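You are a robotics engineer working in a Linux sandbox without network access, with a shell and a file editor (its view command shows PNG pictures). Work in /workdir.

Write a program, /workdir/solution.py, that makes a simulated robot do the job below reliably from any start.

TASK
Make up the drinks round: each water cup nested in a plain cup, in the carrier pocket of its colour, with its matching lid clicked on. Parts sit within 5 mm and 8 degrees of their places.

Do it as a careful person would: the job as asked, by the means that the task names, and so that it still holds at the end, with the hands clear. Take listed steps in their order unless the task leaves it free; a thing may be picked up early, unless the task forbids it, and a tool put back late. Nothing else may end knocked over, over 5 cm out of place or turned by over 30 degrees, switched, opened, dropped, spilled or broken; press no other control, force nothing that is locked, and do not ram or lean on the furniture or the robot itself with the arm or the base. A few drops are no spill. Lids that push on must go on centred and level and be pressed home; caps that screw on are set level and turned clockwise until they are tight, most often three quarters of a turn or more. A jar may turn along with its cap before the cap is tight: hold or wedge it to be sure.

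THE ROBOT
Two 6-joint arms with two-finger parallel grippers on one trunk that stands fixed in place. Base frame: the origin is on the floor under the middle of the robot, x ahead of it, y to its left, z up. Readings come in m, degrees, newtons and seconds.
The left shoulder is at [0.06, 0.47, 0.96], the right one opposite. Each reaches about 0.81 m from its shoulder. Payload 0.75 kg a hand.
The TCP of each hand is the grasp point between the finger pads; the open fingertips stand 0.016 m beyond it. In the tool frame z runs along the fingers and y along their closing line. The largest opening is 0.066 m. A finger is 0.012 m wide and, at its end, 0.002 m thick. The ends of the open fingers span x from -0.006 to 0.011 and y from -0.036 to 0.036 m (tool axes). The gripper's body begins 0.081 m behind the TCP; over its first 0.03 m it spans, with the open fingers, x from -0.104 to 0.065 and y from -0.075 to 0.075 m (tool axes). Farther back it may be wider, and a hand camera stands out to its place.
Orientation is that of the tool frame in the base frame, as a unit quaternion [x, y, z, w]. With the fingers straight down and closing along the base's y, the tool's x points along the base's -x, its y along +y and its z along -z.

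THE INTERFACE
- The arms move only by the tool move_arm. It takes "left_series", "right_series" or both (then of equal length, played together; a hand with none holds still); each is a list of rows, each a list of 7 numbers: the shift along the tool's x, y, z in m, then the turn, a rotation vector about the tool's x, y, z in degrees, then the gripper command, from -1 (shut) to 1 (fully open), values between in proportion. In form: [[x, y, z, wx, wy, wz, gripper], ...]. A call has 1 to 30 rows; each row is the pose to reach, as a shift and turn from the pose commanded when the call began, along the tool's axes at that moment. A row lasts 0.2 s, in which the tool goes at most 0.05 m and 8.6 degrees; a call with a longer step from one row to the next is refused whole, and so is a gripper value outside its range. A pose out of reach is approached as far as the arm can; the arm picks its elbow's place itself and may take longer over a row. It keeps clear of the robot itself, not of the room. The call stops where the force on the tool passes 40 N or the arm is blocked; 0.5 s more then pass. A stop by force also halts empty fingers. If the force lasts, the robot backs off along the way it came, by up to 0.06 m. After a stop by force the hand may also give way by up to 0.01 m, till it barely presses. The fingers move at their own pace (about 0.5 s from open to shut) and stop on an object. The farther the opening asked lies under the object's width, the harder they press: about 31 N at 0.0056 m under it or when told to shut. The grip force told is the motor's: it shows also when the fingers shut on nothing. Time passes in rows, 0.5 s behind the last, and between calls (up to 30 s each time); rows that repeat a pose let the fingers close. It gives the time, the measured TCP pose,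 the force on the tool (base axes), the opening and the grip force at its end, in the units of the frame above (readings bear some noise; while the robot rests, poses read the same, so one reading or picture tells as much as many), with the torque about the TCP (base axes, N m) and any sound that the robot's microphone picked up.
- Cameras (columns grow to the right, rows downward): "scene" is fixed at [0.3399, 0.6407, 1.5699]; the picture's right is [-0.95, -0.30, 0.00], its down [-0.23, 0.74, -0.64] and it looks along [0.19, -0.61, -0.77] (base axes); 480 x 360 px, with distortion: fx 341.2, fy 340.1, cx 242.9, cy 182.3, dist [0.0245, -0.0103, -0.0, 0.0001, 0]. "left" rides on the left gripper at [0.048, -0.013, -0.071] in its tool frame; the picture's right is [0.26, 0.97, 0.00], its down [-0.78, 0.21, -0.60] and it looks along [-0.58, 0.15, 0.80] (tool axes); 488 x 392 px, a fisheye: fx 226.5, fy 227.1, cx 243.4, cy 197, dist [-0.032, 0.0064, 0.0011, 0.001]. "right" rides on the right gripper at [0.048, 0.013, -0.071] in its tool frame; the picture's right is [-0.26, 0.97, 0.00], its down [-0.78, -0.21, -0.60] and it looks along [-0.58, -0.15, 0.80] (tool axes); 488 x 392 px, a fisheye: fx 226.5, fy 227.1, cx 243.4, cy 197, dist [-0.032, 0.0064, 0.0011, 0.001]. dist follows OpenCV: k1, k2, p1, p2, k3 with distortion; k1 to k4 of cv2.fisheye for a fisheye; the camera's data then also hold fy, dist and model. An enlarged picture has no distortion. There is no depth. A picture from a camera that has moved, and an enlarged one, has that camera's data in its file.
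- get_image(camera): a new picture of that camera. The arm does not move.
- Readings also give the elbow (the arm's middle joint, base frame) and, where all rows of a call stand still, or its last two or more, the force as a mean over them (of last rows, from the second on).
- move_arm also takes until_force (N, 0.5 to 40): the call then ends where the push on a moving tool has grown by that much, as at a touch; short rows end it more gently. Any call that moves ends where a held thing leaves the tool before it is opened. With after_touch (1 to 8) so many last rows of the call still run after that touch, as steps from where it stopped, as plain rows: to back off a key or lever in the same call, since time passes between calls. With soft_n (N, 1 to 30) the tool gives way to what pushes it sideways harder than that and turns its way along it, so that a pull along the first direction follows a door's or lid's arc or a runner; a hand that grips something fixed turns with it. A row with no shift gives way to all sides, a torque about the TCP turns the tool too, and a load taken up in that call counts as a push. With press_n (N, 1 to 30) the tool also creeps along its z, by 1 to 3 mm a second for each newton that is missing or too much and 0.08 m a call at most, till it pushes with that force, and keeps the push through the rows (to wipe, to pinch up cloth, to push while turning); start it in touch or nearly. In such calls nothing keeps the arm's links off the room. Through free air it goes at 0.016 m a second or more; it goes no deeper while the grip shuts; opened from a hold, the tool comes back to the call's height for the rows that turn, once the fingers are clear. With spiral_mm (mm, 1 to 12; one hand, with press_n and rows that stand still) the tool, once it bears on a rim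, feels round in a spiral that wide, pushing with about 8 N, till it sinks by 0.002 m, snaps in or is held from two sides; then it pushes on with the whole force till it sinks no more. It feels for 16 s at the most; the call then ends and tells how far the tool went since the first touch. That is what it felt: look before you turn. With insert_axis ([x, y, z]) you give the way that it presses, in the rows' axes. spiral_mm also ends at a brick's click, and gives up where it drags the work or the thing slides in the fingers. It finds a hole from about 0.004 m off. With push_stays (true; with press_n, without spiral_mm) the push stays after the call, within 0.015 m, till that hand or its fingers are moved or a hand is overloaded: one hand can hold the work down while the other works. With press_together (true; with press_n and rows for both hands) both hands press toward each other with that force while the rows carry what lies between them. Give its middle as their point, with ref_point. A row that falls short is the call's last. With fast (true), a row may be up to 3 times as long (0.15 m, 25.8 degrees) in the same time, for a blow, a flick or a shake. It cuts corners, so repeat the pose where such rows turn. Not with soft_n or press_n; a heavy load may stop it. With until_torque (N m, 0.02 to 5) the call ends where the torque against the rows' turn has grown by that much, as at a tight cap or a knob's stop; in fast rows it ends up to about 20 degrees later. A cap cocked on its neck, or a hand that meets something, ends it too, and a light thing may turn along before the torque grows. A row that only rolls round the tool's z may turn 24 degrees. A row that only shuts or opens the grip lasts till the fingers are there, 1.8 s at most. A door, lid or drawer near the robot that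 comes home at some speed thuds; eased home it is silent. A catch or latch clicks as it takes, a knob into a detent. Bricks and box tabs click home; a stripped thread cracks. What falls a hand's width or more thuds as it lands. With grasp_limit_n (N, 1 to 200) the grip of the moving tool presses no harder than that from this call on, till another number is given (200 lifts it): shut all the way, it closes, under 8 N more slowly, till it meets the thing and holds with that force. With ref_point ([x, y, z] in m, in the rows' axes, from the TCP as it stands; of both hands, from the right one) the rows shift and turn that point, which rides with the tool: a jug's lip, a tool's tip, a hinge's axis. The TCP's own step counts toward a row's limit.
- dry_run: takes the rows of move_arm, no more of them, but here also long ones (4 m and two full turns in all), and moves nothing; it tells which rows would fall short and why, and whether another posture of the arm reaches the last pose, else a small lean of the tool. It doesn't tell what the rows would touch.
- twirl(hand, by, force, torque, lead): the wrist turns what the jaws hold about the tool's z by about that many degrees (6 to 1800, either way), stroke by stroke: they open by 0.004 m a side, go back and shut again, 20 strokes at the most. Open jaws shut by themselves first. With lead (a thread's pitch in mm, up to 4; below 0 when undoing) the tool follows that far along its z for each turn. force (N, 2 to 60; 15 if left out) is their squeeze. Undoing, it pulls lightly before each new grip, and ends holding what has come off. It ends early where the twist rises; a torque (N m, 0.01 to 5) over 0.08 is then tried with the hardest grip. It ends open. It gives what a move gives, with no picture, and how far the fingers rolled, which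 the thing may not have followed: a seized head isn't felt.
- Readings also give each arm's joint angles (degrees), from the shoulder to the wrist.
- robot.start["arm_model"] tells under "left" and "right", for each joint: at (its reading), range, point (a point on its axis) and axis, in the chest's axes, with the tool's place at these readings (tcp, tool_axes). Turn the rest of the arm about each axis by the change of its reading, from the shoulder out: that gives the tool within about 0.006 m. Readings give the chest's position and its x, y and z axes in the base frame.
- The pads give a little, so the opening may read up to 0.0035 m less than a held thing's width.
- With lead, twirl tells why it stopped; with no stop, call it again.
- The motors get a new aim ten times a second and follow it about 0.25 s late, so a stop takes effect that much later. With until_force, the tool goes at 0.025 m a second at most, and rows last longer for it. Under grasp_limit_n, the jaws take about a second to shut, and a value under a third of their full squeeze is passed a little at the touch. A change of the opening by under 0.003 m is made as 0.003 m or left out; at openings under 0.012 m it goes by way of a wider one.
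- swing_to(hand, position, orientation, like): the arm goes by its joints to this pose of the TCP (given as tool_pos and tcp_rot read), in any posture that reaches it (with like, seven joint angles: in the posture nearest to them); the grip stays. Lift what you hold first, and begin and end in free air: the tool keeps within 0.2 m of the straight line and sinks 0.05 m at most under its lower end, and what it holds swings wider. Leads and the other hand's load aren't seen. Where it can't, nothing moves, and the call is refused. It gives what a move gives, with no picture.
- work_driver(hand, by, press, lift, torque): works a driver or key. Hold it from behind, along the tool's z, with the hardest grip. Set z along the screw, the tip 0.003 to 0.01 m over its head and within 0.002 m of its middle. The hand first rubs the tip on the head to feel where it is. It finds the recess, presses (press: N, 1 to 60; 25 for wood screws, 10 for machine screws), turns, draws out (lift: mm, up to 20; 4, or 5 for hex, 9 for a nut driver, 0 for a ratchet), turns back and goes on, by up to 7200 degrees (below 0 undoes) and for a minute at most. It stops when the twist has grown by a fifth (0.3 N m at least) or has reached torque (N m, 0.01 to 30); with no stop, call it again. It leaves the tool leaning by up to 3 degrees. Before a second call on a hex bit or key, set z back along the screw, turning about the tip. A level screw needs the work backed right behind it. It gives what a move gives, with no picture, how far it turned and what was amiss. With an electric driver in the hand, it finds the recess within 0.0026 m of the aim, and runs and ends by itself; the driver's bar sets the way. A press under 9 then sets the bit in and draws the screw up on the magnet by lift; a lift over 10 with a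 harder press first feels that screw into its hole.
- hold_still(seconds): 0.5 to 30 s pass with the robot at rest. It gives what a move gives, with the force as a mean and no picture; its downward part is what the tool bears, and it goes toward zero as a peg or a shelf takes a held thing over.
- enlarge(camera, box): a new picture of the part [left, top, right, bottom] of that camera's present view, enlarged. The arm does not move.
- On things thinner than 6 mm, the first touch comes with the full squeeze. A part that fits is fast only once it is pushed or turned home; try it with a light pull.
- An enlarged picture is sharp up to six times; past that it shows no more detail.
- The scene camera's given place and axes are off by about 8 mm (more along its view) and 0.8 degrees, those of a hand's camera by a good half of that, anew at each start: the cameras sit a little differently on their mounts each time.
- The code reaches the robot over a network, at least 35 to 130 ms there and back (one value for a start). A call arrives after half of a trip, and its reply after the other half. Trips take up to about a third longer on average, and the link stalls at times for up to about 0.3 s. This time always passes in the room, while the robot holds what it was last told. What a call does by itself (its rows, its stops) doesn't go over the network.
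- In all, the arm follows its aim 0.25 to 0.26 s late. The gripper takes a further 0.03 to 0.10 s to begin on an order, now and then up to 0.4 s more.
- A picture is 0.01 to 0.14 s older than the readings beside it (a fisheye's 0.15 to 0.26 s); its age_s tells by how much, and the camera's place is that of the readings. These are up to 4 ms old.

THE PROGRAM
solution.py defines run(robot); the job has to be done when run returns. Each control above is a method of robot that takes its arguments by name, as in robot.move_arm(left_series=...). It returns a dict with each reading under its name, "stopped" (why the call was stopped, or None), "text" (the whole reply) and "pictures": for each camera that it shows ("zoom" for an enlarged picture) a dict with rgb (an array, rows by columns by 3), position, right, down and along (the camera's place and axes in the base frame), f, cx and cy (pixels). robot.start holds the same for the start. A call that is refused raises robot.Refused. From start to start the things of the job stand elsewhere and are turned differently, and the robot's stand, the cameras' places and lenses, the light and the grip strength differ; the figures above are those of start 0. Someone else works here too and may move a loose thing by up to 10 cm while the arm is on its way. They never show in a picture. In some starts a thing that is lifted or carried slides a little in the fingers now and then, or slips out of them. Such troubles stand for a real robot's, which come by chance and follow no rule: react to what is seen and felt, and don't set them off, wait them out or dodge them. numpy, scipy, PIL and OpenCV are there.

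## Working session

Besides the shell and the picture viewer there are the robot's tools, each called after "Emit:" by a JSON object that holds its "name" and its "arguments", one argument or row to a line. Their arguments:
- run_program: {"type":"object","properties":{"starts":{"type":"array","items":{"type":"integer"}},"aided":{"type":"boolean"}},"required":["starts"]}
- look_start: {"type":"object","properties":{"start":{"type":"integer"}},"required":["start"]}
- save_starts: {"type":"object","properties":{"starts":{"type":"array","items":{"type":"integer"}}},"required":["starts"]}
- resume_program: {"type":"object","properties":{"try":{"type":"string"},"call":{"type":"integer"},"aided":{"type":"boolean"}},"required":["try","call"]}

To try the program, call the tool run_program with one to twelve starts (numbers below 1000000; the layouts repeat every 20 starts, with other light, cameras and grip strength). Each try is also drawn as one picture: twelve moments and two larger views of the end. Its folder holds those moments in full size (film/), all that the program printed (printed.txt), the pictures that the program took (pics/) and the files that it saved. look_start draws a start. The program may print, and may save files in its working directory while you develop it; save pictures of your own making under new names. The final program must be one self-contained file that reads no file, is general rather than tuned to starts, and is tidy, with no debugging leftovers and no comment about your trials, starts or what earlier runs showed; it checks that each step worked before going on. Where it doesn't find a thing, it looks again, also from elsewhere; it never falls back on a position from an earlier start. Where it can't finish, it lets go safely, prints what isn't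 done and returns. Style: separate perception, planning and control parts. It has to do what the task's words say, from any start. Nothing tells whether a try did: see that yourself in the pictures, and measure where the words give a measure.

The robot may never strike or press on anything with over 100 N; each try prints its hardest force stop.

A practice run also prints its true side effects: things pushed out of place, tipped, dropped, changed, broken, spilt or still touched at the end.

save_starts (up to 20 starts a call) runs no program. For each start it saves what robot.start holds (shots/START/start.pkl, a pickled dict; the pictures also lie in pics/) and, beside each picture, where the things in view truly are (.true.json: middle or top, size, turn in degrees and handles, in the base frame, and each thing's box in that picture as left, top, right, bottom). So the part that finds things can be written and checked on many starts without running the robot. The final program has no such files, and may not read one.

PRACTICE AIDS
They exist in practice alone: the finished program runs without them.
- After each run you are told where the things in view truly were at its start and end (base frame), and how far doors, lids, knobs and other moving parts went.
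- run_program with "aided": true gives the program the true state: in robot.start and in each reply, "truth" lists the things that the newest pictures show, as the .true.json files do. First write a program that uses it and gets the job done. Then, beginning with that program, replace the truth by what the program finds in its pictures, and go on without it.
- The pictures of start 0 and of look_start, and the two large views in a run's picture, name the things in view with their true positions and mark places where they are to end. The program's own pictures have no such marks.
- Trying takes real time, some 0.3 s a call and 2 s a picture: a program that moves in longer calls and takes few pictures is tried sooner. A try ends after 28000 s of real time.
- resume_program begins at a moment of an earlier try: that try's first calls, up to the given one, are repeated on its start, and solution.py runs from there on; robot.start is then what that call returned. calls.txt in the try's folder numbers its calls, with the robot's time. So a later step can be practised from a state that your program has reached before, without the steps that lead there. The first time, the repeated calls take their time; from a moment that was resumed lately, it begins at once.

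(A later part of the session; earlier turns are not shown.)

```bash
cd /workdir; wc -l src/*.py; cat src/50_job.py
```

```text
  226 src/00_geometry.py
  490 src/10_perception.py
  350 src/20_scene.py
  200 src/30_planning.py
  228 src/40_control.py
  323 src/50_job.py
 1817 total
# ======================================================================================
# The job: one transfer after another, each checked before the next begins
# ======================================================================================

# Places at which the carrier is looked for, and places around it at which the parts are.
FIRST_VIEWS = ((0.52, 0.02), (0.50, 0.12), (0.50, -0.1), (0.44, 0.0), (0.60, 0.0), (0.4, 0.15),
               (0.4, -0.15), (0.6, 0.15), (0.6, -0.15))
SURVEY = np.array([(-0.06, -0.28), (-0.15, -0.1), (-0.15, 0.1), (-0.06, 0.28), (-0.14, 0.36),
                   (0.04, 0.18), (0.04, -0.18), (-0.14, -0.36), (0.04, -0.38), (0.0, 0.0),
                   (-0.2, 0.0), (0.04, 0.38)])
AROUND = np.array([(0.0, 0.0), (-0.07, 0.07), (-0.07, -0.07), (0.07, 0.0)])
# Tolerances across, in height and in lean.
ROUGH = np.array([0.0015, 0.004, 1.5 * DEG])
CLOSE = np.array([0.0012, 0.002, 1.5 * DEG])
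EXACT = np.array([0.0008, 0.0015, 1.2 * DEG])
PRESS_FORCES = (2, 5, 8, 11, 14, 18, 22)
MOST_STEPS, MOST_FAILURES = 100, 9  # in all, and for one part


class Job:
    def __init__(self, robot):
        self.troubles = (Setback, robot.Refused)
        self.scene = Scene({hand: Chain(robot.start, hand) for hand in HANDS})
        self.arms = {hand: Arm(robot, hand, self.scene.bodies[hand]) for hand in HANDS}
        self.out = set(HANDS)  # the hands that are not parked
        self.pick = None  # the transfer under way
        self.unfound = []  # the parts that the last survey left missing
        self.failures = np.zeros((len(CORNERS), len(LAYERS) + 1), int)  # by pocket and layer

    @property
    def holder(self):
        return next((arm for arm in self.arms.values() if arm.held), None)

    @property
    def missing(self):
        return self.scene.missing([self.holder.held] if self.holder else [])

    # ---- looking

    def look(self, arm):
        view = arm.view()
        self.scene.begin(view)
        view.aim()
        if arm.held and not self.check_hold(arm, view):
            raise Setback(f"the {arm.held} is not in the fingers as it should be")
        self.scene.observe(view)

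    def check_hold(self, arm, view):
        """Measure how the part lies in the fingers.  Returns whether it shows there."""
        thing = arm.held
        spread = np.r_[[0.003] * 3, 4 * DEG, 4 * DEG, 0.01 * DEG]
        starts = np.outer([0, -0.007, -0.014], UP)
        if not seek_thing(view.picture, thing, spread, self.scene.stacked, starts):
            return False
        if thing.kind == "lid":
            read_sip_hole(view.picture, thing, [])
        arm.grip = thing.pose.inverse() @ view.tool
        return True

    def sight(self, arm, mark):
        """Take a picture, and make sure that the thing `mark` is still where the map has it."""
        self.look(arm)
        if mark is None:
            return
        if mark not in self.scene.located:
            raise Setback(f"the {mark} has moved")
        if mark.match is not None and mark.match < DOUBTFUL:
            self.scene.forget(mark)
            raise Setback(f"the {mark} does not show where it should")

    def look_at(self, hand, place):
        arm = self.use(hand)
        arm.grip = Pose([0, 0, 0])
        arm.travel(viewpoint(arm.chain, place))
        self.look(arm)

    def find_carrier(self):
        """Line both cameras up by the carrier.  Returns whether that has been done."""
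        for hand, body in self.scene.bodies.items():
            for place in FIRST_VIEWS:
                if not body.aligned:
                    self.attempt(self.look_at, hand, place)
        return all(body.aligned for body in self.scene.bodies.values())

    def survey(self, shift=(0, 0)):
        """Look about till every part is on the map, first where parts were last seen."""
        scene = self.scene
        free = [arm for arm in self.arms.values() if not arm.held]
        places = [place[:2] + offset for offset in AROUND for place in scene.vacated[-3:]]
        for place in [*places, *(scene.carrier.pose.p[:2] + SURVEY + shift)]:
            if self.missing:
                arm = min(free, key=lambda arm: np.linalg.norm(arm.chain.shoulder[:2] - place))
                self.look_at(arm.hand, place)
        scene.vacated, self.unfound = [], self.missing

    # ---- moving

    def use(self, hand):
        """Clear the way for one arm."""
        for other in self.out - {hand}:
            self.park(self.arms[other])
        self.out.add(hand)
        return self.arms[hand]

    def park(self, arm):
        if arm.held:
            tilt = math.acos(-arm.grip.R[2, 2])
        else:
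            arm.grip, tilt = Pose([0, 0, 0]), 10 * DEG
        arm.travel(parking(arm.chain, tilt) @ arm.grip.inverse())
        self.out.discard(arm.hand)

    def hover(self, arm, goal):
        """Go over everything else to the place above `goal`."""
        arm.travel(Pose([*goal.p[:2], carrying_height(self.scene)], goal.R))

    def steer(self, arm, mark, goal, height, tolerance):
        """Bring the frame to `height` over `goal()`, which goes by the thing `mark`, and see
        that it is there."""
        for _ in range(4):
            aim = goal().shifted(height * UP)
            arm.settle(aim, tolerance)
            self.sight(arm, mark)
            seen = goal().shifted(height * UP)
            if np.linalg.norm(seen.p - aim.p) > 0.012:
                raise Setback(f"the {mark} has moved")
            if (arm.miss(seen) < 1.3 * tolerance).all():
                return
        if (arm.miss(seen) > 2.5 * tolerance).any():
            raise Setback(f"the {arm.hand} hand does not come to rest over the {mark or 'tray'}")

    # ---- one transfer

    def take(self, pick):
        arm, thing, scene = self.use(pick.hand), pick.thing, self.scene
        arm.grip, arm.fingers, yaw = pick.grip, open_width(thing), thing.pose.yaw

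        def goal():
            return Pose(thing.pose.p).spun(yaw)

        self.hover(arm, goal())
        scene.allow_slide(thing, 0.002)
        self.sight(arm, thing)
        if not Planner(scene, thing, pick.pocket).allows(pick.hand, thing.pose.inverse() @ goal() @ pick.grip):
            raise Setback(f"the {thing} cannot be taken as planned")
        self.steer(arm, thing, goal, 0.024, ROUGH)
        self.steer(arm, thing, goal, 0, CLOSE)
        arm.set_fingers(*closing(thing))
        if not arm.gripping:
            scene.forget(thing)
            raise Setback(f"the fingers have missed the {thing}")
        pick.origin = goal()
        arm.grip = thing.pose.inverse() @ arm.body.tool(arm.q)[0]
        arm.held, thing.pinch = thing, arm.grip.R[:, 1]
        thing.squeeze = max(0, 1 - (arm.opening + PAD_GIVE) / thing.width)
        scene.remove(thing)
        arm.rise(carrying_height(scene))
        self.look(arm)

    def deliver(self, pick):
        arm, thing, scene = self.use(pick.hand), pick.thing, self.scene
        placing = Planner(scene, thing, pick.pocket).placing(arm.hand, arm.grip)
        if placing is None:
            self.put_back(pick)
            raise Setback(f"the {thing} cannot be delivered as it is held")
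        if placing.spot:
            self.set_down(arm, placing.spot.spun(placing.spin))
            return
        stack = scene.stacks[pick.pocket]
        layer, mark = len(stack), stack[-1] if stack else scene.carrier

        def goal():
            if len(stack) != layer:
                raise Setback(f"the {mark} does not sit in its place")
            return scene.seat(pick.pocket, layer).spun(placing.spin)

        self.hover(arm, goal())
        scene.allow_slide(scene.carrier, 0.002)
        self.sight(arm, mark)
        if thing.kind == "cup":
            self.nest(arm, mark, goal)
        else:
            self.press(arm, mark, goal)
        self.let_go(arm, goal(), stack)
        if thing not in stack:
            raise Setback(f"the {thing} does not sit in its place")

    def nest(self, arm, mark, goal):
        """Lower the held cup into the pocket or the cup `mark`."""
        self.steer(arm, mark, goal, mark.top[2] - goal().p[2] + 0.008, ROUGH)
        down = goal().shifted(release_height(arm.held) * UP)
        arm.settle(down, CLOSE * [1.5, 1, 1])
        if (arm.miss(down) > 3 * CLOSE * [1.5, 1, 1]).any():
            raise Setback(f"the {arm.held} does not go into the {mark}")

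    def press(self, arm, mark, goal):
        """Centre the held lid on the cup `mark`, and press harder and harder till it clicks."""
        clicks = arm.clicks
        for count in (4, 5, 5, len(PRESS_FORCES)):
            self.steer(arm, mark, goal, 0.009, CLOSE)
            arm.settle(goal().shifted(0.0052 * UP), EXACT)
            centred = arm.q
            for force in PRESS_FORCES[:count]:
                arm.push(centred, force)
                if arm.clicks > clicks:
                    arm.held.clicked = True
                    return
        raise Setback(f"the {arm.held} does not click")

    def set_down(self, arm, spot):
        """Stand the held part on the tray, from where it can be taken by another grip."""
        self.hover(arm, spot)
        self.steer(arm, None, lambda: spot, 0.012, 2 * ROUGH)
        arm.settle(spot, ROUGH * [2, 0.4, 1])
        self.let_go(arm, spot)

    def put_back(self, pick):
        """Stand the held part where it was taken from."""
        arm = self.use(pick.hand)
        self.hover(arm, pick.origin)
        arm.reach(pick.origin)
        self.let_go(arm, pick.origin)

    def let_go(self, arm, pose, stack=None):
        thing, scene = arm.held, self.scene
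        arm.held, thing.pose, thing.pinch = None, pose, np.zeros(3)
        scene.add(thing, scene.ON_TRAY if pose.p[2] < TRAY_Z + 0.002 else scene.IN_CARRIER)
        if stack is not None:
            stack.append(thing)
        arm.set_fingers(open_width(thing))
        arm.rise(carrying_height(scene))
        self.look(arm)

    # ---- the whole round

    def open_pockets(self):
        """The pockets that are to be filled next: one layer is finished before the next is begun."""
        layers = {pocket: len(stack) for pocket, stack in enumerate(self.scene.stacks)
                  if len(stack) in LAYERS and self.failures[pocket].max() < MOST_FAILURES}
        return [pocket for pocket in layers if layers[pocket] == min(layers.values())]

    def step(self):
        """Do the next thing that is to be done.  Returns False when there is none."""
        if not self.find_carrier():
            return False
        if self.missing not in ([], self.unfound):
            self.survey()
        if "carrier" in self.missing:
            self.survey((0.04, 0.05))
            return "carrier" not in self.missing
        if self.holder:
            self.deliver(self.pick)
            self.pick = None
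            return True
        pockets = self.open_pockets()
        self.pick = next_pick(self.scene, pockets)
        if self.pick:
            self.take(self.pick)
        elif pockets:
            self.failures[pockets] += MOST_FAILURES // 3
            self.survey(0.05 * ring(3)[self.failures[pockets].max() // 3 % 3, :2])
        return bool(pockets)

    def recover(self):
        """After a setback, bring the hands clear, with nothing in them that is not held well."""
        pick, scene = self.pick, self.scene
        for hand in sorted(self.out):
            arm = self.arms[hand]
            if pick and not arm.held and arm.fingers < open_width(pick.thing):
                arm.set_fingers(open_width(pick.thing))
            arm.rise(carrying_height(scene))
            if arm.held and not (arm.gripping or self.check_hold(arm, arm.view())):
                scene.vacated.append(arm.frame.p)
                arm.held = None
        if pick:
            layer = len(scene.stacks[pick.pocket])
            self.failures[pick.pocket, layer] += 1
            if self.holder and (self.failures[pick.pocket, layer] % 3 == 0
                                or str(pick.thing) != str(scene.next_part(pick.pocket))):
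                self.put_back(pick)

    def attempt(self, action, *arguments):
        """Run an action.  Returns its result, or the trouble that ended it."""
        try:
            return action(*arguments)
        except self.troubles as trouble:
            print(f"Setback: {trouble}")
            return trouble

    def carry_out(self):
        outcome = True
        for _ in range(MOST_STEPS):
            outcome = self.attempt(self.recover if isinstance(outcome, Exception) else self.step)
            if outcome is False:
                break
        self.withdraw()
        self.report()

    def withdraw(self):
        """Leave nothing in the hands, and take them away from the work."""
        for _ in range(3):
            self.pick = self.pick if self.holder else None
            if self.holder:
                self.attempt(self.put_back, self.pick)
            outcomes = [self.attempt(self.recover)]
            outcomes += [self.attempt(self.park, self.arms[hand]) for hand in sorted(self.out)]
            if not self.holder and not any(outcomes):
                return

    def report(self):
        scene = self.scene
        if "carrier" in self.missing:
            print("Not done: the carrier was not found.")
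            return
        undone = [f"the {part_of_stack(colour, layer)} of the {colour} pocket"
                  for pocket, (colour, stack) in enumerate(zip(scene.carrier.colour, scene.stacks))
                  for layer in LAYERS
                  if layer >= len(stack) or not scene.sits_in(stack[layer], pocket, layer)]
        print(f"Not done: {', '.join(undone)}." if undone else "The round is made up.")


def run(robot):
    Job(robot).carry_out()
```

```bash
cd /workdir; cat src/40_control.py; cat src/30_planning.py
```

```text
# ======================================================================================
# Control: moving a soft arm to true poses, and working its fingers and camera
# ======================================================================================

ROW_TIME, ROW_SHIFT, ROW_TURN, MOST_ROWS = 0.2, 0.048, 8.3 * DEG, 30
FREE_SPEED, LOADED_SPEED, FINE_SPEED = 0.2, 0.13, 0.04
STIFFNESS = np.array([0.75, 4.0, 3.5, 0.6, 1.5, 0.4]) / DEG  # of the joints, in N m per radian


class Setback(Exception):
    """A step did not work out, and the job has to go on from a fresh look."""


def tool_reading(reply, hand):
    return Pose(reply[f"{hand}_tool_pos"], Rotation.from_quat(reply[f"{hand}_tcp_rot"]).as_matrix())


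class Arm:
    """One arm.  It steers the frame of the part that it holds, or is about to take."""

    def __init__(self, robot, hand, body):
        self.robot, self.hand, self.body, self.chain = robot, hand, body, body.chain
        self.grip = Pose([0, 0, 0])  # the tool in the steered frame
        self.held = None
        self.clicks = 0  # how many it has heard
        self.fingers = OPENING  # the opening asked for
        self.command = tool_reading(robot.start, hand)  # the pose last asked for
        self.in_step = False  # whether that pose is known exactly
        self.lag_errors = np.zeros((2, 6))
        self.read(robot.start)

    def read(self, reply):
        self.reply, self.opening = reply, reply[f"{self.hand}_opening"]
        angles = np.radians(reply[f"{self.hand}_joint angles"])[self.chain.used]
        self.q = self.chain.joints_at(tool_reading(reply, self.hand), angles)
        self.listen(reply)

    def listen(self, reply):
        self.clicks += any(sound in str(reply.get("heard")) for sound in ("snap", "click"))

    @property
    def gripping(self):
        return self.opening > self.fingers + 0.002 or self.reply[f"{self.hand}_finger_force"] > 0.45

    # ---- where the arm is, and where its joints have to go

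    def frame_at(self, q):
        return self.body.tool(q)[0] @ self.grip.inverse()

    @property
    def frame(self):
        return self.frame_at(self.q)

    def posture(self, goal, near, yaw_slack=2 * DEG):
        """Joint angles near `near` that put the frame at `goal`, giving way only in its yaw."""
        weight = 1 / np.r_[[0.0001] * 3, 0.05 * DEG, 0.05 * DEG, yaw_slack]
        q, pull = near.copy(), np.diag(1 / (np.array([30, 30, 30, 8, 30, 30]) * DEG))
        for _ in range(12):
            tool, by_errors = self.body.tool(q)
            frame, jacobian = tool @ self.grip.inverse(), by_errors[:, :6]
            jacobian[:3] += np.cross(jacobian[3:].T, frame.p - tool.p).T
            step = np.linalg.lstsq(np.vstack([jacobian * weight[:, None], pull]),
                                   np.r_[frame.twist_to(goal) * weight, pull @ (near - q)], rcond=None)[0]
            largest = np.abs(step).max()
            q += step * min(1, 8 * DEG / max(largest, 1e-9))
            q[2] = max(q[2], self.chain.zeros[2] + 8 * DEG)
            if largest < 0.02 * DEG:
                break
        return q

    def path_to(self, end, speed):
        """Postures, one for each row, that ease the frame round the shoulder to the posture `end`."""
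        first, last = self.frame, self.frame_at(end)
        offsets = np.array([first.p, last.p]) - self.chain.shoulder
        polar = np.array([[math.hypot(x, y), math.atan2(y, x), z] for x, y, z in offsets])
        count = math.ceil(max(np.linalg.norm(last.p - first.p) / (speed * ROW_TIME),
                              np.abs(end - self.q).max() / (6 * DEG), 1e-3))
        ramp = min(count, 3)
        shares = np.convolve(np.ones(count), np.ones(ramp)).cumsum() / (count * ramp)
        path = []
        for share in shares[:-1]:
            radius, angle, height = polar[0] + share * (polar[1] - polar[0])
            guess = self.q + share * (end - self.q)
            axes = self.frame_at(guess).R
            if self.held:
                upright = first.R[:, 2] + share * (last.R[:, 2] - first.R[:, 2])
                axes = turn(np.cross(axes[:, 2], upright)) @ axes
            place = self.chain.shoulder + [radius * math.cos(angle), radius * math.sin(angle), height]
            path.append(self.posture(Pose(place, axes), guess, 90 * DEG))
        return path + [end]

    def lag(self, q, senses):
        """How far from its command friction and weight leave each joint, after it has turned
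        forward (1) or back (-1).  A command half way between the two (0) holds it still."""
        tool, _, joints = self.chain.forward(q)
        levers = np.linalg.norm((np.array([joints[2], joints[4], tool.p]) - self.chain.shoulder)[:, :2], axis=1)
        load = levers @ [0.4, 0.4, 0.2]
        forward, back = self.lag_errors + DEG * np.array([
            [-0.2, 1.37 * load - 0.24, 0.03, -0.25, -0.3, -0.25],
            [0.2, 4.8 * load + 0.59, 0.93, 0.25, 0.25, 0.25]])
        return (forward + back + senses * (forward - back)) / 2

    # ---- moving

    def resync(self):
        """Make the robot's command known, by asking for the pose at which the tool is."""
        tool = self.chain.forward(self.q)[0]
        self.read(self.robot.swing_to(
            hand=self.hand, position=tool.p.tolist(),
            orientation=Rotation.from_matrix(tool.R).as_quat().tolist(),
            like=list(self.reply[f"{self.hand}_joint angles"])))
        self.command, self.in_step = tool, True

    def send(self, poses, **options):
        """Command these poses in turn, with rows put in where a step would be too long."""
        steps = [self.command]
        for pose in poses:
            before, twist = steps[-1], steps[-1].twist_to(pose)
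            count = 1 + int(max(np.linalg.norm(twist[:3]) / ROW_SHIFT, np.linalg.norm(twist[3:]) / ROW_TURN))
            steps += [before.moved(twist * (k + 1) / count) for k in range(count)]
        steps.pop(0)
        while steps:
            rows, origin = [], self.command
            while steps and len(rows) < MOST_ROWS and (not rows or np.linalg.norm(rows[-1][3:6]) < 150):
                self.command = steps.pop(0)
                twist = origin.twist_to(self.command)
                rows.append(np.r_[twist[:3] @ origin.R, twist[3:] @ origin.R / DEG,
                                  2 * self.fingers / OPENING - 1].tolist())
            self.read(self.robot.move_arm(**{f"{self.hand}_series": rows}, **options))
            trouble = self.reply["stopped"] or next((key for key in self.reply if "out of reach" in key), None)
            if trouble:
                self.command, self.in_step = tool_reading(self.reply, self.hand), False
                raise Setback(f"the {self.hand} arm was stopped: {trouble}")

    def follow(self, path):
        """Take the joints through the postures of `path`, leading each by its lag."""
        track = np.array([self.q, *path])
        senses, mark, turning = np.zeros((len(path), 6)), self.q.copy(), np.zeros(6)
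        for k, q in enumerate(path):
            moved = np.abs(q - mark) > 0.06 * DEG
            turning[moved], mark[moved] = np.sign(q - mark)[moved], q[moved]
            senses[k] = turning
        # The first row only takes up the slack, and the last two let the arm come to rest.
        commands = [q - self.lag(q, sense) for q, sense in zip(track, [senses[min(1, len(path) - 1)], *senses])]
        self.send([self.chain.forward(q)[0] for q in commands + commands[-1:] * 2])
        miss = np.clip(self.q - path[-1], -0.5 * DEG, 0.5 * DEG) * self.in_step
        rolls = math.sin(self.q[4]) ** 2  # with a straight wrist, the two rolls stand in for each other
        self.lag_errors += 0.35 * miss * [1, 1, 1, rolls, 1, rolls] * [turning > 0, turning < 0]

    def travel(self, goal):
        """Go a long way, through free air."""
        if not self.in_step:
            self.resync()
        tool = goal @ self.grip
        near = self.chain.joints_for(self.chain.bends(tool.p, tool.R))
        if np.isnan(near).any():
            raise Setback(f"the {self.hand} arm cannot reach that far")
        self.follow(self.path_to(self.posture(goal, near), LOADED_SPEED if self.held else FREE_SPEED))

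    def reach(self, goal, speed=FINE_SPEED):
        """Go a short way, in a straight line."""
        self.follow(self.path_to(self.posture(goal, self.q), speed))

    def miss(self, goal):
        """How far the frame is from `goal`: across, in height, and in lean."""
        twist = self.frame.twist_to(goal)
        return np.array([np.linalg.norm(twist[:2]), abs(twist[2]), np.linalg.norm(twist[3:5])])

    def settle(self, goal, tolerance):
        """Go to `goal`, and correct by the joints' readings till the frame is that near it."""
        learnt = self.lag_errors.copy()
        for attempt in range(5):
            before = self.frame.p
            self.reach(goal)
            if (self.miss(goal) < tolerance).all():
                return
            place = self.frame.p
            if attempt and place[2] > goal.p[2] + 0.005 and np.linalg.norm(place - before) < 0.001:
                self.lag_errors = learnt
                raise Setback(f"something is in the way of the {self.hand} hand")

    def rise(self, height):
        frame = self.frame
        if frame.p[2] < height - 0.005:
            self.reach(Pose([*frame.p[:2], height], frame.R), LOADED_SPEED / 2)

    def push(self, q, force):
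        """Press straight down at the frame, by commanding the soft joints beyond the posture `q`."""
        lever = self.frame_at(q).p - self.body.tool(q)[0].p
        torques = -force * np.r_[UP, np.cross(lever, UP)] @ self.chain.forward(q)[1]
        command = q - self.lag(q, np.array([0, 1, 0, 0, 0, 0])) + torques / STIFFNESS
        pose = self.chain.forward(command)[0]
        self.send([self.command.moved(self.command.twist_to(pose) / 2)] + [pose] * 3)

    def set_fingers(self, opening, force=10.0):
        """Open or shut the fingers, with the joints held still."""
        self.fingers = opening
        still = self.chain.forward(self.q - self.lag(self.q, 0))[0]
        try:
            self.send([still] * 8, grasp_limit_n=force)
        except Setback:
            # The robot takes a soft cup that flexes under the closing fingers for one that has left.
            if "left the tool" not in str(self.reply["stopped"]):
                raise
            self.command = still

    # ---- seeing

    def view(self):
        """A new picture, with the camera and what the hand holds placed as they are believed to be."""
        reply = self.robot.get_image(camera=self.hand)
        self.listen(reply)
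        picture = Picture(reply["pictures"][self.hand])
        if self.body.mount is None:
            nominal = tool_reading(self.reply, self.hand).inverse() @ picture.pose
            mount, match = fit_mount(picture, nominal, self.opening)
            if match < CERTAIN:
                raise Setback(f"the {self.hand} fingers do not show clearly")
            self.body.mount = mount
        view = View(picture, self.body, self.q, [])
        view.aim()
        picture.mask_fingers(view.tool, self.opening)
        if self.held:
            self.held.pose = self.frame
            view.held.append(self.held)
        return view


# ======================================================================================
# Planning: which hand takes which part, by which grip, and where it sets it down
# ======================================================================================

TILTS, TURNS = np.arange(0, 57, 4) * DEG, np.arange(0, 360, 6) * DEG
RELAY_COST, SKEW_COST = 8.0, 60.0  # of setting a part down on the way, and of a lid left askew
# Points of the left hand that could meet a neighbour: its camera's underside and its body.
HAND_POINTS = np.array(
    [[x, y, z] for x, z in ((0.058, -0.063), (0.066, -0.08)) for y in (-0.031, -0.02, -0.009, 0.002)]
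    + [[x, y, z] for x, z in ((0.037, -0.081), (0.045, -0.11)) for y in np.linspace(-0.075, 0.075, 7)])
FINGER_POINTS = np.vstack([TIP_FRONT, TIP_BACK, FINGER_HEEL, FINGER_ROOT[:3]]
                          + [TIP_FRONT + share * (FINGER_KNEE - TIP_FRONT) for share in (0.25, 0.5, 0.75)])


def open_width(thing):
    """How far the fingers stand open on their way to and from a part."""
    return 0.059 if thing.kind == "lid" else OPENING


def closing(thing):
    """The opening asked for, and the force allowed, to hold a part.  A plain cup is so soft that
    it is held by the opening alone: a set force would dent it."""
    if thing.kind == "lid":
        return 0.04, 10.0
    return (0.055, 10.0) if thing.colour == "white" else (0.047, 9.0)


def grip_on(thing, tilt):
    """The tool's pose in the part's frame, for a grip across a cup's rim or a lid's boss."""
    if thing.kind == "lid":
        pad, height = np.array([0.0055, 0, 0.0105]) + tilt * np.array([0.0025, 0, 0.002]), 0.0125
    else:
        pad, height = np.array([0.0045, 0, 0.001 if thing.colour == "white" else 0.004]), 0.061
    axes = tool_axes(0, tilt)
    return Pose(height * UP - axes @ pad, axes)


def release_height(thing):
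    """How far over its seat a part is let go, so that the fingertips stay off the rim below."""
    return 0.004 if thing.kind == "cup" and thing.colour != "white" else 0.0


def distance_to(thing, points):
    """How far the points are from a thing, taken as a column that stands on the tray."""
    local = thing.pose.inverse() @ points
    if thing.kind == "carrier":
        beside = np.abs(local[..., :2]).max(-1) - CARRIER_HALF
    else:
        beside = np.hypot(local[..., 0], local[..., 1]) - LID_RADIUS
    return np.maximum(beside, local[..., 2] - thing.height)


@dataclass
class Pick:
    hand: str
    thing: Thing
    grip: Pose  # the tool in the part's frame
    pocket: int
    cost: float
    origin: Pose | None = None  # where the part stood when the fingers shut on it


@dataclass
class Placing:
    spot: Pose | None  # where on the tray the part is set down; None for its seat in the carrier
    spin: float  # by how much the part is turned there


class Planner:
    """Rates a part's grips, laid out by tilt and by turn about the part, at places of the map."""

    def __init__(self, scene, thing, pocket):
        self.scene, self.thing = scene, thing
        self.seat = scene.seat(pocket, len(scene.stacks[pocket])).shifted(release_height(thing) * UP)
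        self.pocket, self.grips = pocket, [grip_on(thing, tilt) for tilt in TILTS]
        self.skew_costs = np.where((TURNS > 0) & (thing.kind == "lid"), SKEW_COST, 0.0)
        self.arrivals = {hand: self.onward(self.rate(hand, self.seat), self.skew_costs)
                         for hand in HANDS}

    def rate(self, hand, pose, grips=None):
        """The cost of each grip with the part at `pose`.  Measured `grips` get more leeway."""
        chain, leeway, grips = self.scene.bodies[hand].chain, grips is not None, grips or self.grips
        spins = np.array([pose.spun(angle).R for angle in TURNS])
        axes = np.array([spins @ grip.R for grip in grips])
        places = np.array([spins @ grip.p for grip in grips]) + pose.p
        tilt = np.arccos(np.clip(-axes[..., 2, 2], -1, 1))
        cost = ((tilt - 16 * DEG) / (22 * DEG)) ** 2
        lifts = (0, carrying_height(self.scene) - pose.p[2])
        bends = np.array([chain.bends(places + lift * UP, axes) for lift in lifts])
        _, _, elbow, roll, bend, spin = np.moveaxis(bends, -1, 0) / DEG
        joints = chain.joints_for(bends)
        room = np.minimum(joints - chain.limits[:, 0], chain.limits[:, 1] - joints).min(-1)
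        # A wrist that straightens on the way up must not be bent sideways, or it flips over.
        flips = (bend[0] * bend[1] < 0) & (np.abs(bend * np.sin(roll * DEG)) > 3 + leeway)
        fits = ((elbow > 19 - 5 * leeway) & (room > (2.5 - 1.5 * leeway) * DEG) & (np.abs(spin) < 150)
                & (np.abs(roll) < np.where(bend > 10, 70, 35) + 10 * leeway) & ~flips)
        strain = ((np.maximum(55 - elbow, 0) / 20) ** 3 + (roll / 45) ** 2 + (spin / 130) ** 2
                  + np.exp(-(bend / 12) ** 2) + 10 * np.exp(-np.abs(room) / (3 * DEG)))
        cost = cost + np.where(fits, strain, np.inf).mean(0)
        gap = self.clearance(hand, places, axes, pose)
        crowding = (np.maximum(0.016 - gap, 0) / 0.006) ** 2
        return np.where(gap > 0.005 - 0.003 * leeway, cost + crowding, np.inf)

    def clearance(self, hand, places, axes, pose):
        fingers = [on_finger(FINGER_POINTS, side, open_width(self.thing)) for side in (-1, 1)]
        points = np.vstack([HAND_POINTS * [1, 1 if hand == "left" else -1, 1], *fingers])
        points = places[..., None, :] + points @ axes.swapaxes(-1, -2)
        gap = points[..., :len(HAND_POINTS), 2].min(-1) - TRAY_Z - 0.003
        for other in self.scene.things:
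            apart = np.linalg.norm((other.pose.p - pose.p)[:2])
            if other is self.scene.carrier or (other is not self.thing and 0.04 < apart < 0.19):
                gap = np.minimum(gap, distance_to(other, points).min(-1))
        return gap

    @staticmethod
    def onward(costs, spin_costs):
        """For each grip, the least cost of setting the part down, over all spins of the part."""
        return np.min([np.roll(costs, -k, axis=1) + extra for k, extra in enumerate(spin_costs)], axis=0)

    def spots(self):
        """Free places on the tray, each with the cost of finishing from there for each spin."""
        scene = self.scene
        known = np.vstack([scene.footing, (scene.carrier.pose @ (0.06 * CORNERS))[:, :2]])
        sides = ConvexHull(known).equations
        others = [other for other in scene.things if other is not self.thing]
        for x in np.arange(known[:, 0].min(), known[:, 0].max(), 0.025):
            for y in np.arange(known[:, 1].min(), known[:, 1].max(), 0.025):
                spot = standing((x, y))
                if (sides @ [x, y, 1]).max() > 0.005 or np.linalg.norm(spot.p - self.seat.p) > 0.33:
                    continue
                gap = min(distance_to(other, spot.p) for other in others) - LID_RADIUS
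                if gap > 0.012:
                    rates = {hand: self.rate(hand, spot) for hand in HANDS}
                    finish = [min((np.roll(rates[hand], -k, axis=1) + self.arrivals[hand]).min()
                                  for hand in HANDS) for k in range(len(TURNS))]
                    yield spot, rates, np.array(finish) + RELAY_COST + 0.02 / gap

    def allows(self, hand, grip):
        """Whether the hand can take the part by this grip where the part now stands."""
        return np.isfinite(self.rate(hand, self.thing.pose, [grip])[0, 0])

    def pick(self, relay):
        """The best way to take the part, straight to its seat or else by way of a free spot."""
        after = dict(self.arrivals)
        for _, rates, finish in self.spots() if relay else []:
            after = {hand: np.minimum(after[hand], self.onward(rates[hand], finish)) for hand in HANDS}
        totals = np.array([self.rate(hand, self.thing.pose) + after[hand] for hand in HANDS])
        hand, tilt, spin = np.unravel_index(totals.argmin(), totals.shape)
        grip = Pose([0, 0, 0]).spun(TURNS[spin]) @ self.grips[tilt]
        return Pick(HANDS[hand], self.thing, grip, self.pocket, totals.min())

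    def placing(self, hand, grip):
        """The best place for the part as it is now held; None if the hand can reach none."""
        costs = self.rate(hand, self.seat, [grip])[0] + self.skew_costs
        options = [(costs.min(), Placing(None, TURNS[costs.argmin()]))]
        for spot, _, finish in self.spots() if costs.min() > 2 * RELAY_COST else []:
            costs = self.rate(hand, spot, [grip])[0] + np.minimum(finish, 2 * SKEW_COST)
            options.append((costs.min(), Placing(spot, TURNS[costs.argmin()])))
        cost, placing = min(options, key=lambda option: option[0])
        return placing if np.isfinite(cost) else None


def carrying_height(scene):
    """The height at which the foot of a carried part clears everything else."""
    return max([TRAY_Z + CUP_HEIGHT] + [thing.top[2] for thing in scene.things]) + 0.024


def next_pick(scene, pockets):
    """The next transfer.  Far pockets come first, since the hand reaches over the near ones."""
    def remoteness(pocket):
        return min(np.linalg.norm(scene.seat(pocket, 0).p - body.chain.shoulder)
                   for body in scene.bodies.values())

    picks, best = [], None
    for pocket in sorted(pockets, key=remoteness, reverse=True):
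        planners = [Planner(scene, thing, pocket) for thing in scene.loose
                    if str(thing) == str(scene.next_part(pocket))]
        for relay in (False, True):
            picks += [planner.pick(relay) for planner in planners]
            best = min(picks, key=lambda pick: pick.cost, default=None)
            if best and best.cost < (4 if relay else 1.6) * RELAY_COST:
                return best
    return best if best and np.isfinite(best.cost) else None


def viewpoint(chain, place):
    """A tool pose, high over the tray, whose camera has `place` in the clear part of its view."""
    offset = np.asarray(place)[:2] - chain.shoulder[:2]
    reach = np.clip(np.linalg.norm(offset) - 0.09, 0.25, 0.56)
    tilt = np.interp(reach, (0.44, 0.56), (8 * DEG, 24 * DEG))
    return Pose([*(chain.shoulder[:2] + reach * unit(offset)), 1.0], tool_axes(bearing(offset), tilt))


def parking(chain, tilt):
    """A tool pose that is out of the other arm's way."""
    azimuth = -math.copysign(15 * DEG, chain.shoulder[1])
    place = chain.shoulder + turn(UP * azimuth) @ [0.23 + 0.2 * math.sin(tilt), 0, 0.08]
    return Pose(place, tool_axes(azimuth, tilt))
```

```bash
cd /workdir; cat dev/build.py dev/wrap.py dev/ed.py dev/e8.py dev/s2.py dev/s1.py
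```

```text
import sys,glob
s=''.join(open(f).read() for f in sorted(glob.glob('/workdir/src/*.py')))
if sys.argv[1:2]!=['final']:
    s+=open('/workdir/dev/wrap.py').read()
    if len(sys.argv)==2: s+=open(sys.argv[1]).read()
    if len(sys.argv)>2: s+='RESUME = (%r, %s)\n'%(sys.argv[1],sys.argv[2])
    if len(sys.argv)>3: s+=open(sys.argv[3]).read()
compile(s,'solution.py','exec');open('/workdir/solution.py','w').write(s);print(len(s.splitlines()),'lines')


# ---------------- development wrapper (not part of the final program) ----------------
import io, pickle, time, traceback, os
np.set_printoptions(precision=1, suppress=True, linewidth=220)
class _P(pickle.Pickler):
    def persistent_id(s, o):
        if isinstance(o, _Robot): return ('robot', '')
        if isinstance(o, type) and o.__name__ == 'Refused': return ('refused', '')
        if isinstance(o, type) and globals().get(o.__name__) is o and o.__module__ == Pose.__module__: return ('class', o.__name__)
class _U(pickle.Unpickler):
    robot = None
    def persistent_load(s, k): return s.robot if k[0] == 'robot' else getattr(s.robot, 'Refused', KeyError) if k[0] == 'refused' else globals()[k[1]]
    def find_class(s, m, n): return getattr(s.robot, 'Refused', KeyError) if n == 'Refused' else super().find_class(m, n)
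def _dumps(o):
    f = io.BytesIO(); _P(f).dump(o); return f.getvalue()
def _loads(b, robot=None):
    u = _U(io.BytesIO(b)); u.robot = robot; o = u.load(); job = o[0] if isinstance(o, tuple) else o
    for t in job.scene.things + [a.held for a in job.arms.values() if a.held]:
        if not hasattr(t, 'clicked'): t.clicked = False
    return o
_LOG, _LOOKS, _CALLS, _CHECK = [], [], [], {}
def _say(*a): _LOG.append(' '.join(str(x) for x in a))
_print = print
def print(*a): _say('PRINT', *a); _print(*a)
class _Robot:
    def __init__(s, r):
        s.r, s.start, s.Refused, s.n, s.truth, s.t = r, r.start, r.Refused, 0, None, 0
    def __getattr__(s, name):
        if name.startswith('__'): raise AttributeError(name)
        def call(**kw):
            s.n += 1; r = getattr(s.r, name)(**kw); s.t = r.get('time_s', s.t)
            if name == 'get_image': s.pic = r['pictures'][kw['camera']]; s.truth = r.get('truth')
            _CALLS.append((s.n, name, kw, {k: v for k, v in r.items() if k not in ('pictures', 'text')}))
            odd = {k: v for k, v in r.items() if not k.startswith(('left_', 'right_', 'chest', 'left joints allow', 'right joints allow')) and k not in ('text', 'pictures', 'truth', 'time_s', 'taken') and v is not None}
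            if odd: _say('   #%d ODD' % s.n, {k: v for k, v in odd.items() if not k.startswith('stopped in')})
            return r
        return call
def _short(t): return ''.join(w[0] for w in str(t).split()) if t.kind != 'carrier' else 'C'
def _radial(arm, v):
    a = bearing(arm.frame.p - arm.chain.shoulder); return turn(UP * -a) @ v
def _wrap(cls, name):
    def deco(f):
        g = getattr(cls, name); setattr(cls, name, lambda s, *a, **k: f(g, s, *a, **k))
    return deco
@_wrap(Arm, 'follow')
def _(g, s, path):
    q0 = s.q.copy()
    try: g(s, path)
    finally:
        d = s.frame_at(path[-1]).twist_to(s.frame)
        _say('   #%d %s move n%d err' % (s.robot.n, s.hand[0], len(path)), _radial(s, d[:3]) * 1000, _radial(s, d[3:]) / DEG, 'want', np.round((path[-1] - q0) / DEG, 2).tolist(), 'miss', np.round((s.q - path[-1]) / DEG, 2).tolist(), 'F', s.reply[s.hand + '_ft_force'])
@_wrap(Arm, 'set_fingers')
def _(g, s, o, *a):
    f = s.frame; g(s, o, *a)
    _say('   #%d fingers %.3f -> %.4f force %s drift' % (s.robot.n, o, s.opening, s.reply[s.hand + '_finger_force']), _radial(s, s.frame.p - f.p) * 1000)
@_wrap(Arm, 'push')
def _(g, s, q, f):
    g(s, q, f); d = s.frame_at(q).twist_to(s.frame)
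    _say('   #%d push %d' % (s.robot.n, f), _radial(s, d[:3]) * 1000, _radial(s, d[3:]) / DEG, 'F', _radial(s, np.array(s.reply[s.hand + '_ft_force'])), 'op', s.opening)
@_wrap(Job, 'look')
def _(g, s, arm):
    state, t0, f0, g0 = _dumps(s), time.time(), arm.body.tool(arm.q)[0], arm.grip
    try: return g(s, arm)
    finally:
        R = arm.robot; pic = dict(R.pic); pic['rgb'] = cv2.imencode('.png', np.asarray(pic['rgb']))[1]
        _LOOKS.append(dict(n=R.n, hand=arm.hand, state=state, pic=pic, truth=R.truth))
        d = f0.twist_to(arm.body.tool(arm.q)[0]); held = ''
        if arm.held:
            e = (f0 @ g0.inverse()).twist_to(f0 @ arm.grip.inverse())
            held = 'HELD %.2f sq%.3f %s %s' % (arm.held.match or 0, arm.held.squeeze, _radial(arm, e[:3]) * 1000, _radial(arm, e[3:]) / DEG)
        _say('  #%d LOOK%d %s t%.0f' % (R.n, len(_LOOKS) - 1, arm.hand[0], R.t), _radial(arm, d[:3]) * 1000, _radial(arm, d[3:]) / DEG, held,
             ' '.join('%s:%.0f' % (_short(t), 100 * t.match) for t in s.scene.things if t.match is not None),
             'MISSING %d' % len(s.scene.missing([a.held for a in s.arms.values() if a.held])) if s.scene.missing([a.held for a in s.arms.values() if a.held]) else '')
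@_wrap(Job, 'steer')
def _(g, s, arm, mark, goal, h, tol):
    g(s, arm, mark, goal, h, tol); d = goal().shifted(h * UP).twist_to(arm.frame)
    _say('  steered z%.3f' % (goal().p[2] + h), _radial(arm, d[:3]) * 1000, _radial(arm, d[3:]) / DEG, 'q', arm.q / DEG)
@_wrap(Job, 'take')
def _(g, s, p):
    _say('TAKE', p.hand, p.thing, p.thing.pose.p * 1000, 'pocket', p.pocket, 'tilt %.0f cost %.1f' % (np.degrees(np.arccos(-p.grip.R[2, 2])), p.cost)); g(s, p)
@_wrap(Job, 'deliver')
def _(g, s, p):
    t, pocket = p.thing, p.pocket; _say(' DELIVER', t); g(s, p)
    st = s.scene.stacks[pocket]
    if t in st:
        d = s.scene.seat(pocket, st.index(t)).twist_to(t.pose); _say(' SEATED', t, d[:3] * 1000, d[3:] / DEG, t.match, t.pose.p * 1000)
@_wrap(Job, 'step')
def _(g, s):
    R = s.arms['left'].robot; _CHECK[R.n] = _dumps((s, None, None)); _say('STEP at call', R.n); return g(s)
@_wrap(Job, 'recover')
def _(g, s, *a):
    s._n = getattr(s, '_n', 0) + 1
    if s._n > MAX_SETBACKS: raise RuntimeError('too many setbacks')
    return g(s, *a)
MAX_SETBACKS = 10
_run = run
def run(robot):
    R = _Robot(robot); t0 = time.time()
    try:
        if RESUME:
            R.n = RESUME[1]
            D = pickle.load(open('/workdir/runs/%s/dev.pkl' % RESUME[0], 'rb'))
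            if R.n in D['check']: job, hand, pocket = _loads(D['check'][R.n], R)
            else:
                L = [L for L in D['looks'] if L['n'] == R.n + 1][0]; job, hand, pocket = _loads(L['state'], R), L['hand'], None
            experiment(job, hand, pocket, R)
        elif 'fresh' in globals(): fresh(Job(R), R)
        else: _run(R)
    except BaseException as e:
        if type(e).__name__ in ('KeyboardInterrupt', 'SystemExit'): raise
        _say(traceback.format_exc()); _print(traceback.format_exc()[-500:])
    finally:
        _print('calls', R.n, 'looks', len(_LOOKS), 'robot time', R.t, 'wall %.0f' % (time.time() - t0))
        open('log.txt', 'w').write('\n'.join(_LOG) + '\n')
        pickle.dump(dict(looks=_LOOKS, calls=_CALLS, check=_CHECK, truth=robot.start.get('truth')), open('dev.pkl', 'wb'))
def experiment(job, hand, pocket, R):
    job.carry_out()
RESUME = None
def sub(p,*pairs):
    import glob
    p=glob.glob('/workdir/src/'+p+'*')[0] if p[0].isdigit() else '/workdir/dev/'+p;s=open(p).read()
    for a,b in zip(pairs[::2],pairs[1::2]):
        assert s.count(a)==1,(p,a,s.count(a));s=s.replace(a,b)
    open(p,'w').write(s)
def cut(p,a,b,new):
    import glob
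    p=glob.glob('/workdir/src/'+p+'*')[0] if p[0].isdigit() else '/workdir/dev/'+p;s=open(p).read()
    assert s.count(a)==1,(a,s.count(a));i=s.index(a);j=s.index(b,i) if b else len(s)
    open(p,'w').write(s[:i]+new+s[j:])
import random
def _prepare(job, thing):
    scene = job.scene
    pick = min((Planner(scene, thing, p).pick(False) for p in range(4)), key=lambda p: p.cost)
    if not np.isfinite(pick.cost): return None
    arm = job.use(pick.hand); arm.grip, arm.fingers, yaw = pick.grip, OPENING, thing.pose.yaw
    goal = lambda: Pose(thing.pose.p).spun(yaw)
    job.hover(arm, goal()); job.look(arm)
    job.steer(arm, thing, goal, 0.024, 2 * ROUGH)
    return arm, goal
def _try(arm, f, *a, **kw):
    try: f(*a, **kw); s = ''
    except Setback as e: s = 'S' + str(e).split('row')[-1][:3].strip()
    return '%.1f/%.1f%s%s' % (arm.opening * 1000, arm.reply[arm.hand + '_finger_force'], s, '!' + arm.reply['heard'] if arm.reply.get('heard') else '')
import copy
def _dent(job, arm, thing):
    v = arm.view(); c = copy.deepcopy(thing); c.squeeze = 0; c.pinch = c.pose.R.T @ v.tool.R[:, 1]; c.pose = Pose([*c.pose.p[:2], TRAY_Z], c.pose.R)
    m = fit_thing(v.picture, c, np.r_[.003, .003, .0005, .3 * DEG, .3 * DEG, .001], [o for o in job.scene.things if o is not thing])
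    return c.squeeze * 61, m
def fresh(job, R):
    for _ in range(8):
        if job.attempt(job.find_carrier) is True: break
    job.survey(); cups = [t for t in job.scene.loose if str(t) == 'plain cup']; res = []
    for thing, (ask, lim) in zip(cups, random.sample(CONFIGS, 4)):
        job.scene.allow_slide(thing, .002)
        got = job.attempt(_prepare, job, thing)
        if not isinstance(got, tuple): job.recover(); continue
        arm, goal = got; line = []
        for rep in range(9):
            job.scene.allow_slide(thing, .002)
            if job.attempt(job.steer, arm, thing, goal, 0, 1.5 * CLOSE): break
            d, m = _dent(job, arm, thing); line.append('[%.1f]' % d)
            if d > 1 or rep == 8: break
            g = goal(); a = _try(arm, arm.set_fingers, ask / 1000, lim)
            b = _try(arm, arm.reach, g.shifted(.04 * UP), .06)
            if not arm.in_step: _try(arm, arm.resync)
            z = min((t for t in arm.reply['truth'] if t['name'] == 'plain cup'), key=lambda t: np.linalg.norm(np.array(t['centre']) - arm.frame.p))['centre'][2] if 0 else None
            r = R.get_image(camera=arm.hand); z = min((t for t in r['truth'] if t['name'] == 'plain cup'), key=lambda t: np.linalg.norm(np.array(t['centre'][:2]) - arm.frame.p[:2]))['centre'][2]
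            if z < .795: line.append('%s,%s LOST' % (a, b))
            else: line.append('%s,%s' % (a, b)); _try(arm, arm.settle, g, ROUGH * [2, .6, 1])
            _try(arm, arm.set_fingers, OPENING)
        res.append('%s %s ' % (ask, lim) + ' '.join(line)); open('res.txt', 'w').write('\n'.join(res) + '\n')
        arm.rise(carrying_height(job.scene))
CONFIGS = [(55, 10), (55, 7), (54, 10), (54, 7)]
"""water-cup releases: jolts"""
from rl import *
rows=[]
for run in sorted(sum((glob.glob('/workdir/runs/%s_*'%a) for a in sys.argv[1:]),[])):
    D=pickle.load(open(run+'/dev.pkl','rb')); calls={c[0]:c for c in D['calls']}; prev=None
    for i,L in enumerate(D['looks']):
        job=S._loads(L['state'],Fake(L)); arm=job.arms[L['hand']]
        if prev and not arm.held:
            pj,pa,PL=prev; lc=pa.frame@(UP*.031)
            near=lambda T,nm,p:min((t for t in T if t['name']==nm),key=lambda t:np.linalg.norm(np.array(t['centre'][:2])-p[:2]),default=None)
            w0,w1,p0,p1=[near(T,n,lc) for n in('water cup','plain cup') for T in (PL['truth'],L['truth'])]
            if all(x and np.linalg.norm(x['centre'][:2]-lc[:2])<.012 for x in (w0,w1,p0,p1)):
                k=[n for n in range(PL['n']+1,L['n']) if 'grasp_limit_n' in calls[n][2]][0]
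                e=np.array(w0['centre'])-lc; pa.read(calls[k-1][3]); off=S._radial(pa,pa.frame@(UP*.031)+e-p0['centre'])*1000; f0=pa.frame
                pa.read(calls[k][3]); dr=S._radial(pa,pa.frame.p-f0.p)*1000
                rows.append((run[-11:],np.degrees(np.arccos(-pa.grip.R[2,2])),off,dr,(w1['yaw']-w0['yaw']+180)%360-180,(p1['yaw']-p0['yaw']+180)%360-180,np.linalg.norm(np.array(p1['centre'])-p0['centre'])*1000,w1['centre'][2]*1000,calls[k][3].get('heard')))
        prev=(job,arm,L) if arm.held and arm.held.kind=='cup' and arm.held.colour!='white' else None
A=np.array([[r[1],r[2][2],abs(r[4]),abs(r[5]),r[6],np.linalg.norm(r[2][:2])] for r in rows]); print(len(A))
for lo,hi in ((0,18),(18,26),(26,34),(34,42),(42,60)):
    a=A[(A[:,0]>=lo)&(A[:,0]<hi)]
    if len(a): print('tilt',lo,hi,len(a),'plain yaw',np.sort(a[:,3]).astype(int))
for lo,hi in ((0,15),(15,16),(16,17),(17,18),(18,19),(19,30)):
    a=A[(A[:,1]>=lo)&(A[:,1]<hi)]
    if len(a): print('height',lo,hi,len(a),'plain yaw',np.sort(a[:,3]).astype(int))
for r in sorted(rows,key=lambda r:-r[6])[:8]: print(r[0],'tilt %.0f'%r[1],*r[2:6],'shift %.1f'%r[6],*r[7:])
"""lid presses: belief error and true offsets (radial, tangential, z)"""
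from rl import *
import re,io,contextlib
rows=[]
for run in sorted(sum((glob.glob('/workdir/runs/%s_*'%a) for a in sys.argv[1:]),[])):
    D=pickle.load(open(run+'/dev.pkl','rb')); log=open(run+'/log.txt').read().split('\n')
    calls={c[0]:c for c in D['calls']}
    for k,l in enumerate(log):
        if ' push 2 ' not in l: continue
        n=int(l.split()[0][1:]); i=max(j for j,L in enumerate(D['looks']) if L['n']<n); L=D['looks'][i]
        if i+1>=len(D['looks']): continue
        with contextlib.redirect_stdout(io.StringIO()): job,v=replay(L)
        arm=job.arms[L['hand']]; cup=job.scene.stacks[job.pick.pocket][-1]; lid=arm.held
        near=lambda nm,p:min((t for t in L['truth'] if t['name']==nm),key=lambda t:np.linalg.norm(t['centre']-p),default=None)
        lc=arm.frame@(UP*LID_HEIGHT/2); cc=cup.pose@(UP*CUP_HEIGHT/2); tl,tc=near('cup lid',lc),near('water cup',cc) 
        if tc is None or np.linalg.norm(tc['centre']-cc)>.02: tc=dict(near('plain cup',cc)); tc['centre']=np.array(tc['centre'])+[0,0,.013]
        e=S._radial(arm,(np.array(tl['centre'])-tc['centre'])-(lc-cc))*1000   # true minus believed offset
        seat=job.scene.seat(job.pick.pocket,2); ps=[]; click=None
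        m=n
        while m in calls and (m==n or any(x.startswith('   #%d push'%m) for x in log[k:k+30])):
            r=calls[m][3]; arm.read({**r}); ps.append(S._radial(arm,arm.frame.p-seat.p)*1000+e)
            if r.get('heard'): click=len(ps)
            m+=1
            if any(x.startswith('   #%d push 2 '%m) for x in log[k:k+30]): break
        tilt=np.degrees(np.arccos(-arm.grip.R[2,2]))
        rows.append((run[-11:],L['hand'][0],tilt,np.degrees(arm.q[2]),e,np.array(ps),click,S._radial(arm,cup.pose.R[:,2])[:2]/DEG))
pickle.dump(rows,open('/tmp/press.pkl','wb'))
E=np.array([r[4] for r in rows]); print(len(rows),'belief err mean',E.mean(0),'sd',E.std(0))
for j in range(3): P=np.array([r[5][min(j,len(r[5])-1)] for r in rows]); print('push',j,'true offset mean',P.mean(0),'sd',P.std(0))
print('clicks at',np.unique([r[6] or 0 for r in rows],return_counts=True))
for r in sorted(rows,key=lambda r:-np.linalg.norm(r[5][min(1,len(r[5])-1)][:2]))[:14]+[r for r in rows if not r[6]]: print(r[0],r[1],'tilt %.0f elbow %.0f'%r[2:4],r[4],*r[5][:4],r[6],r[7])
```

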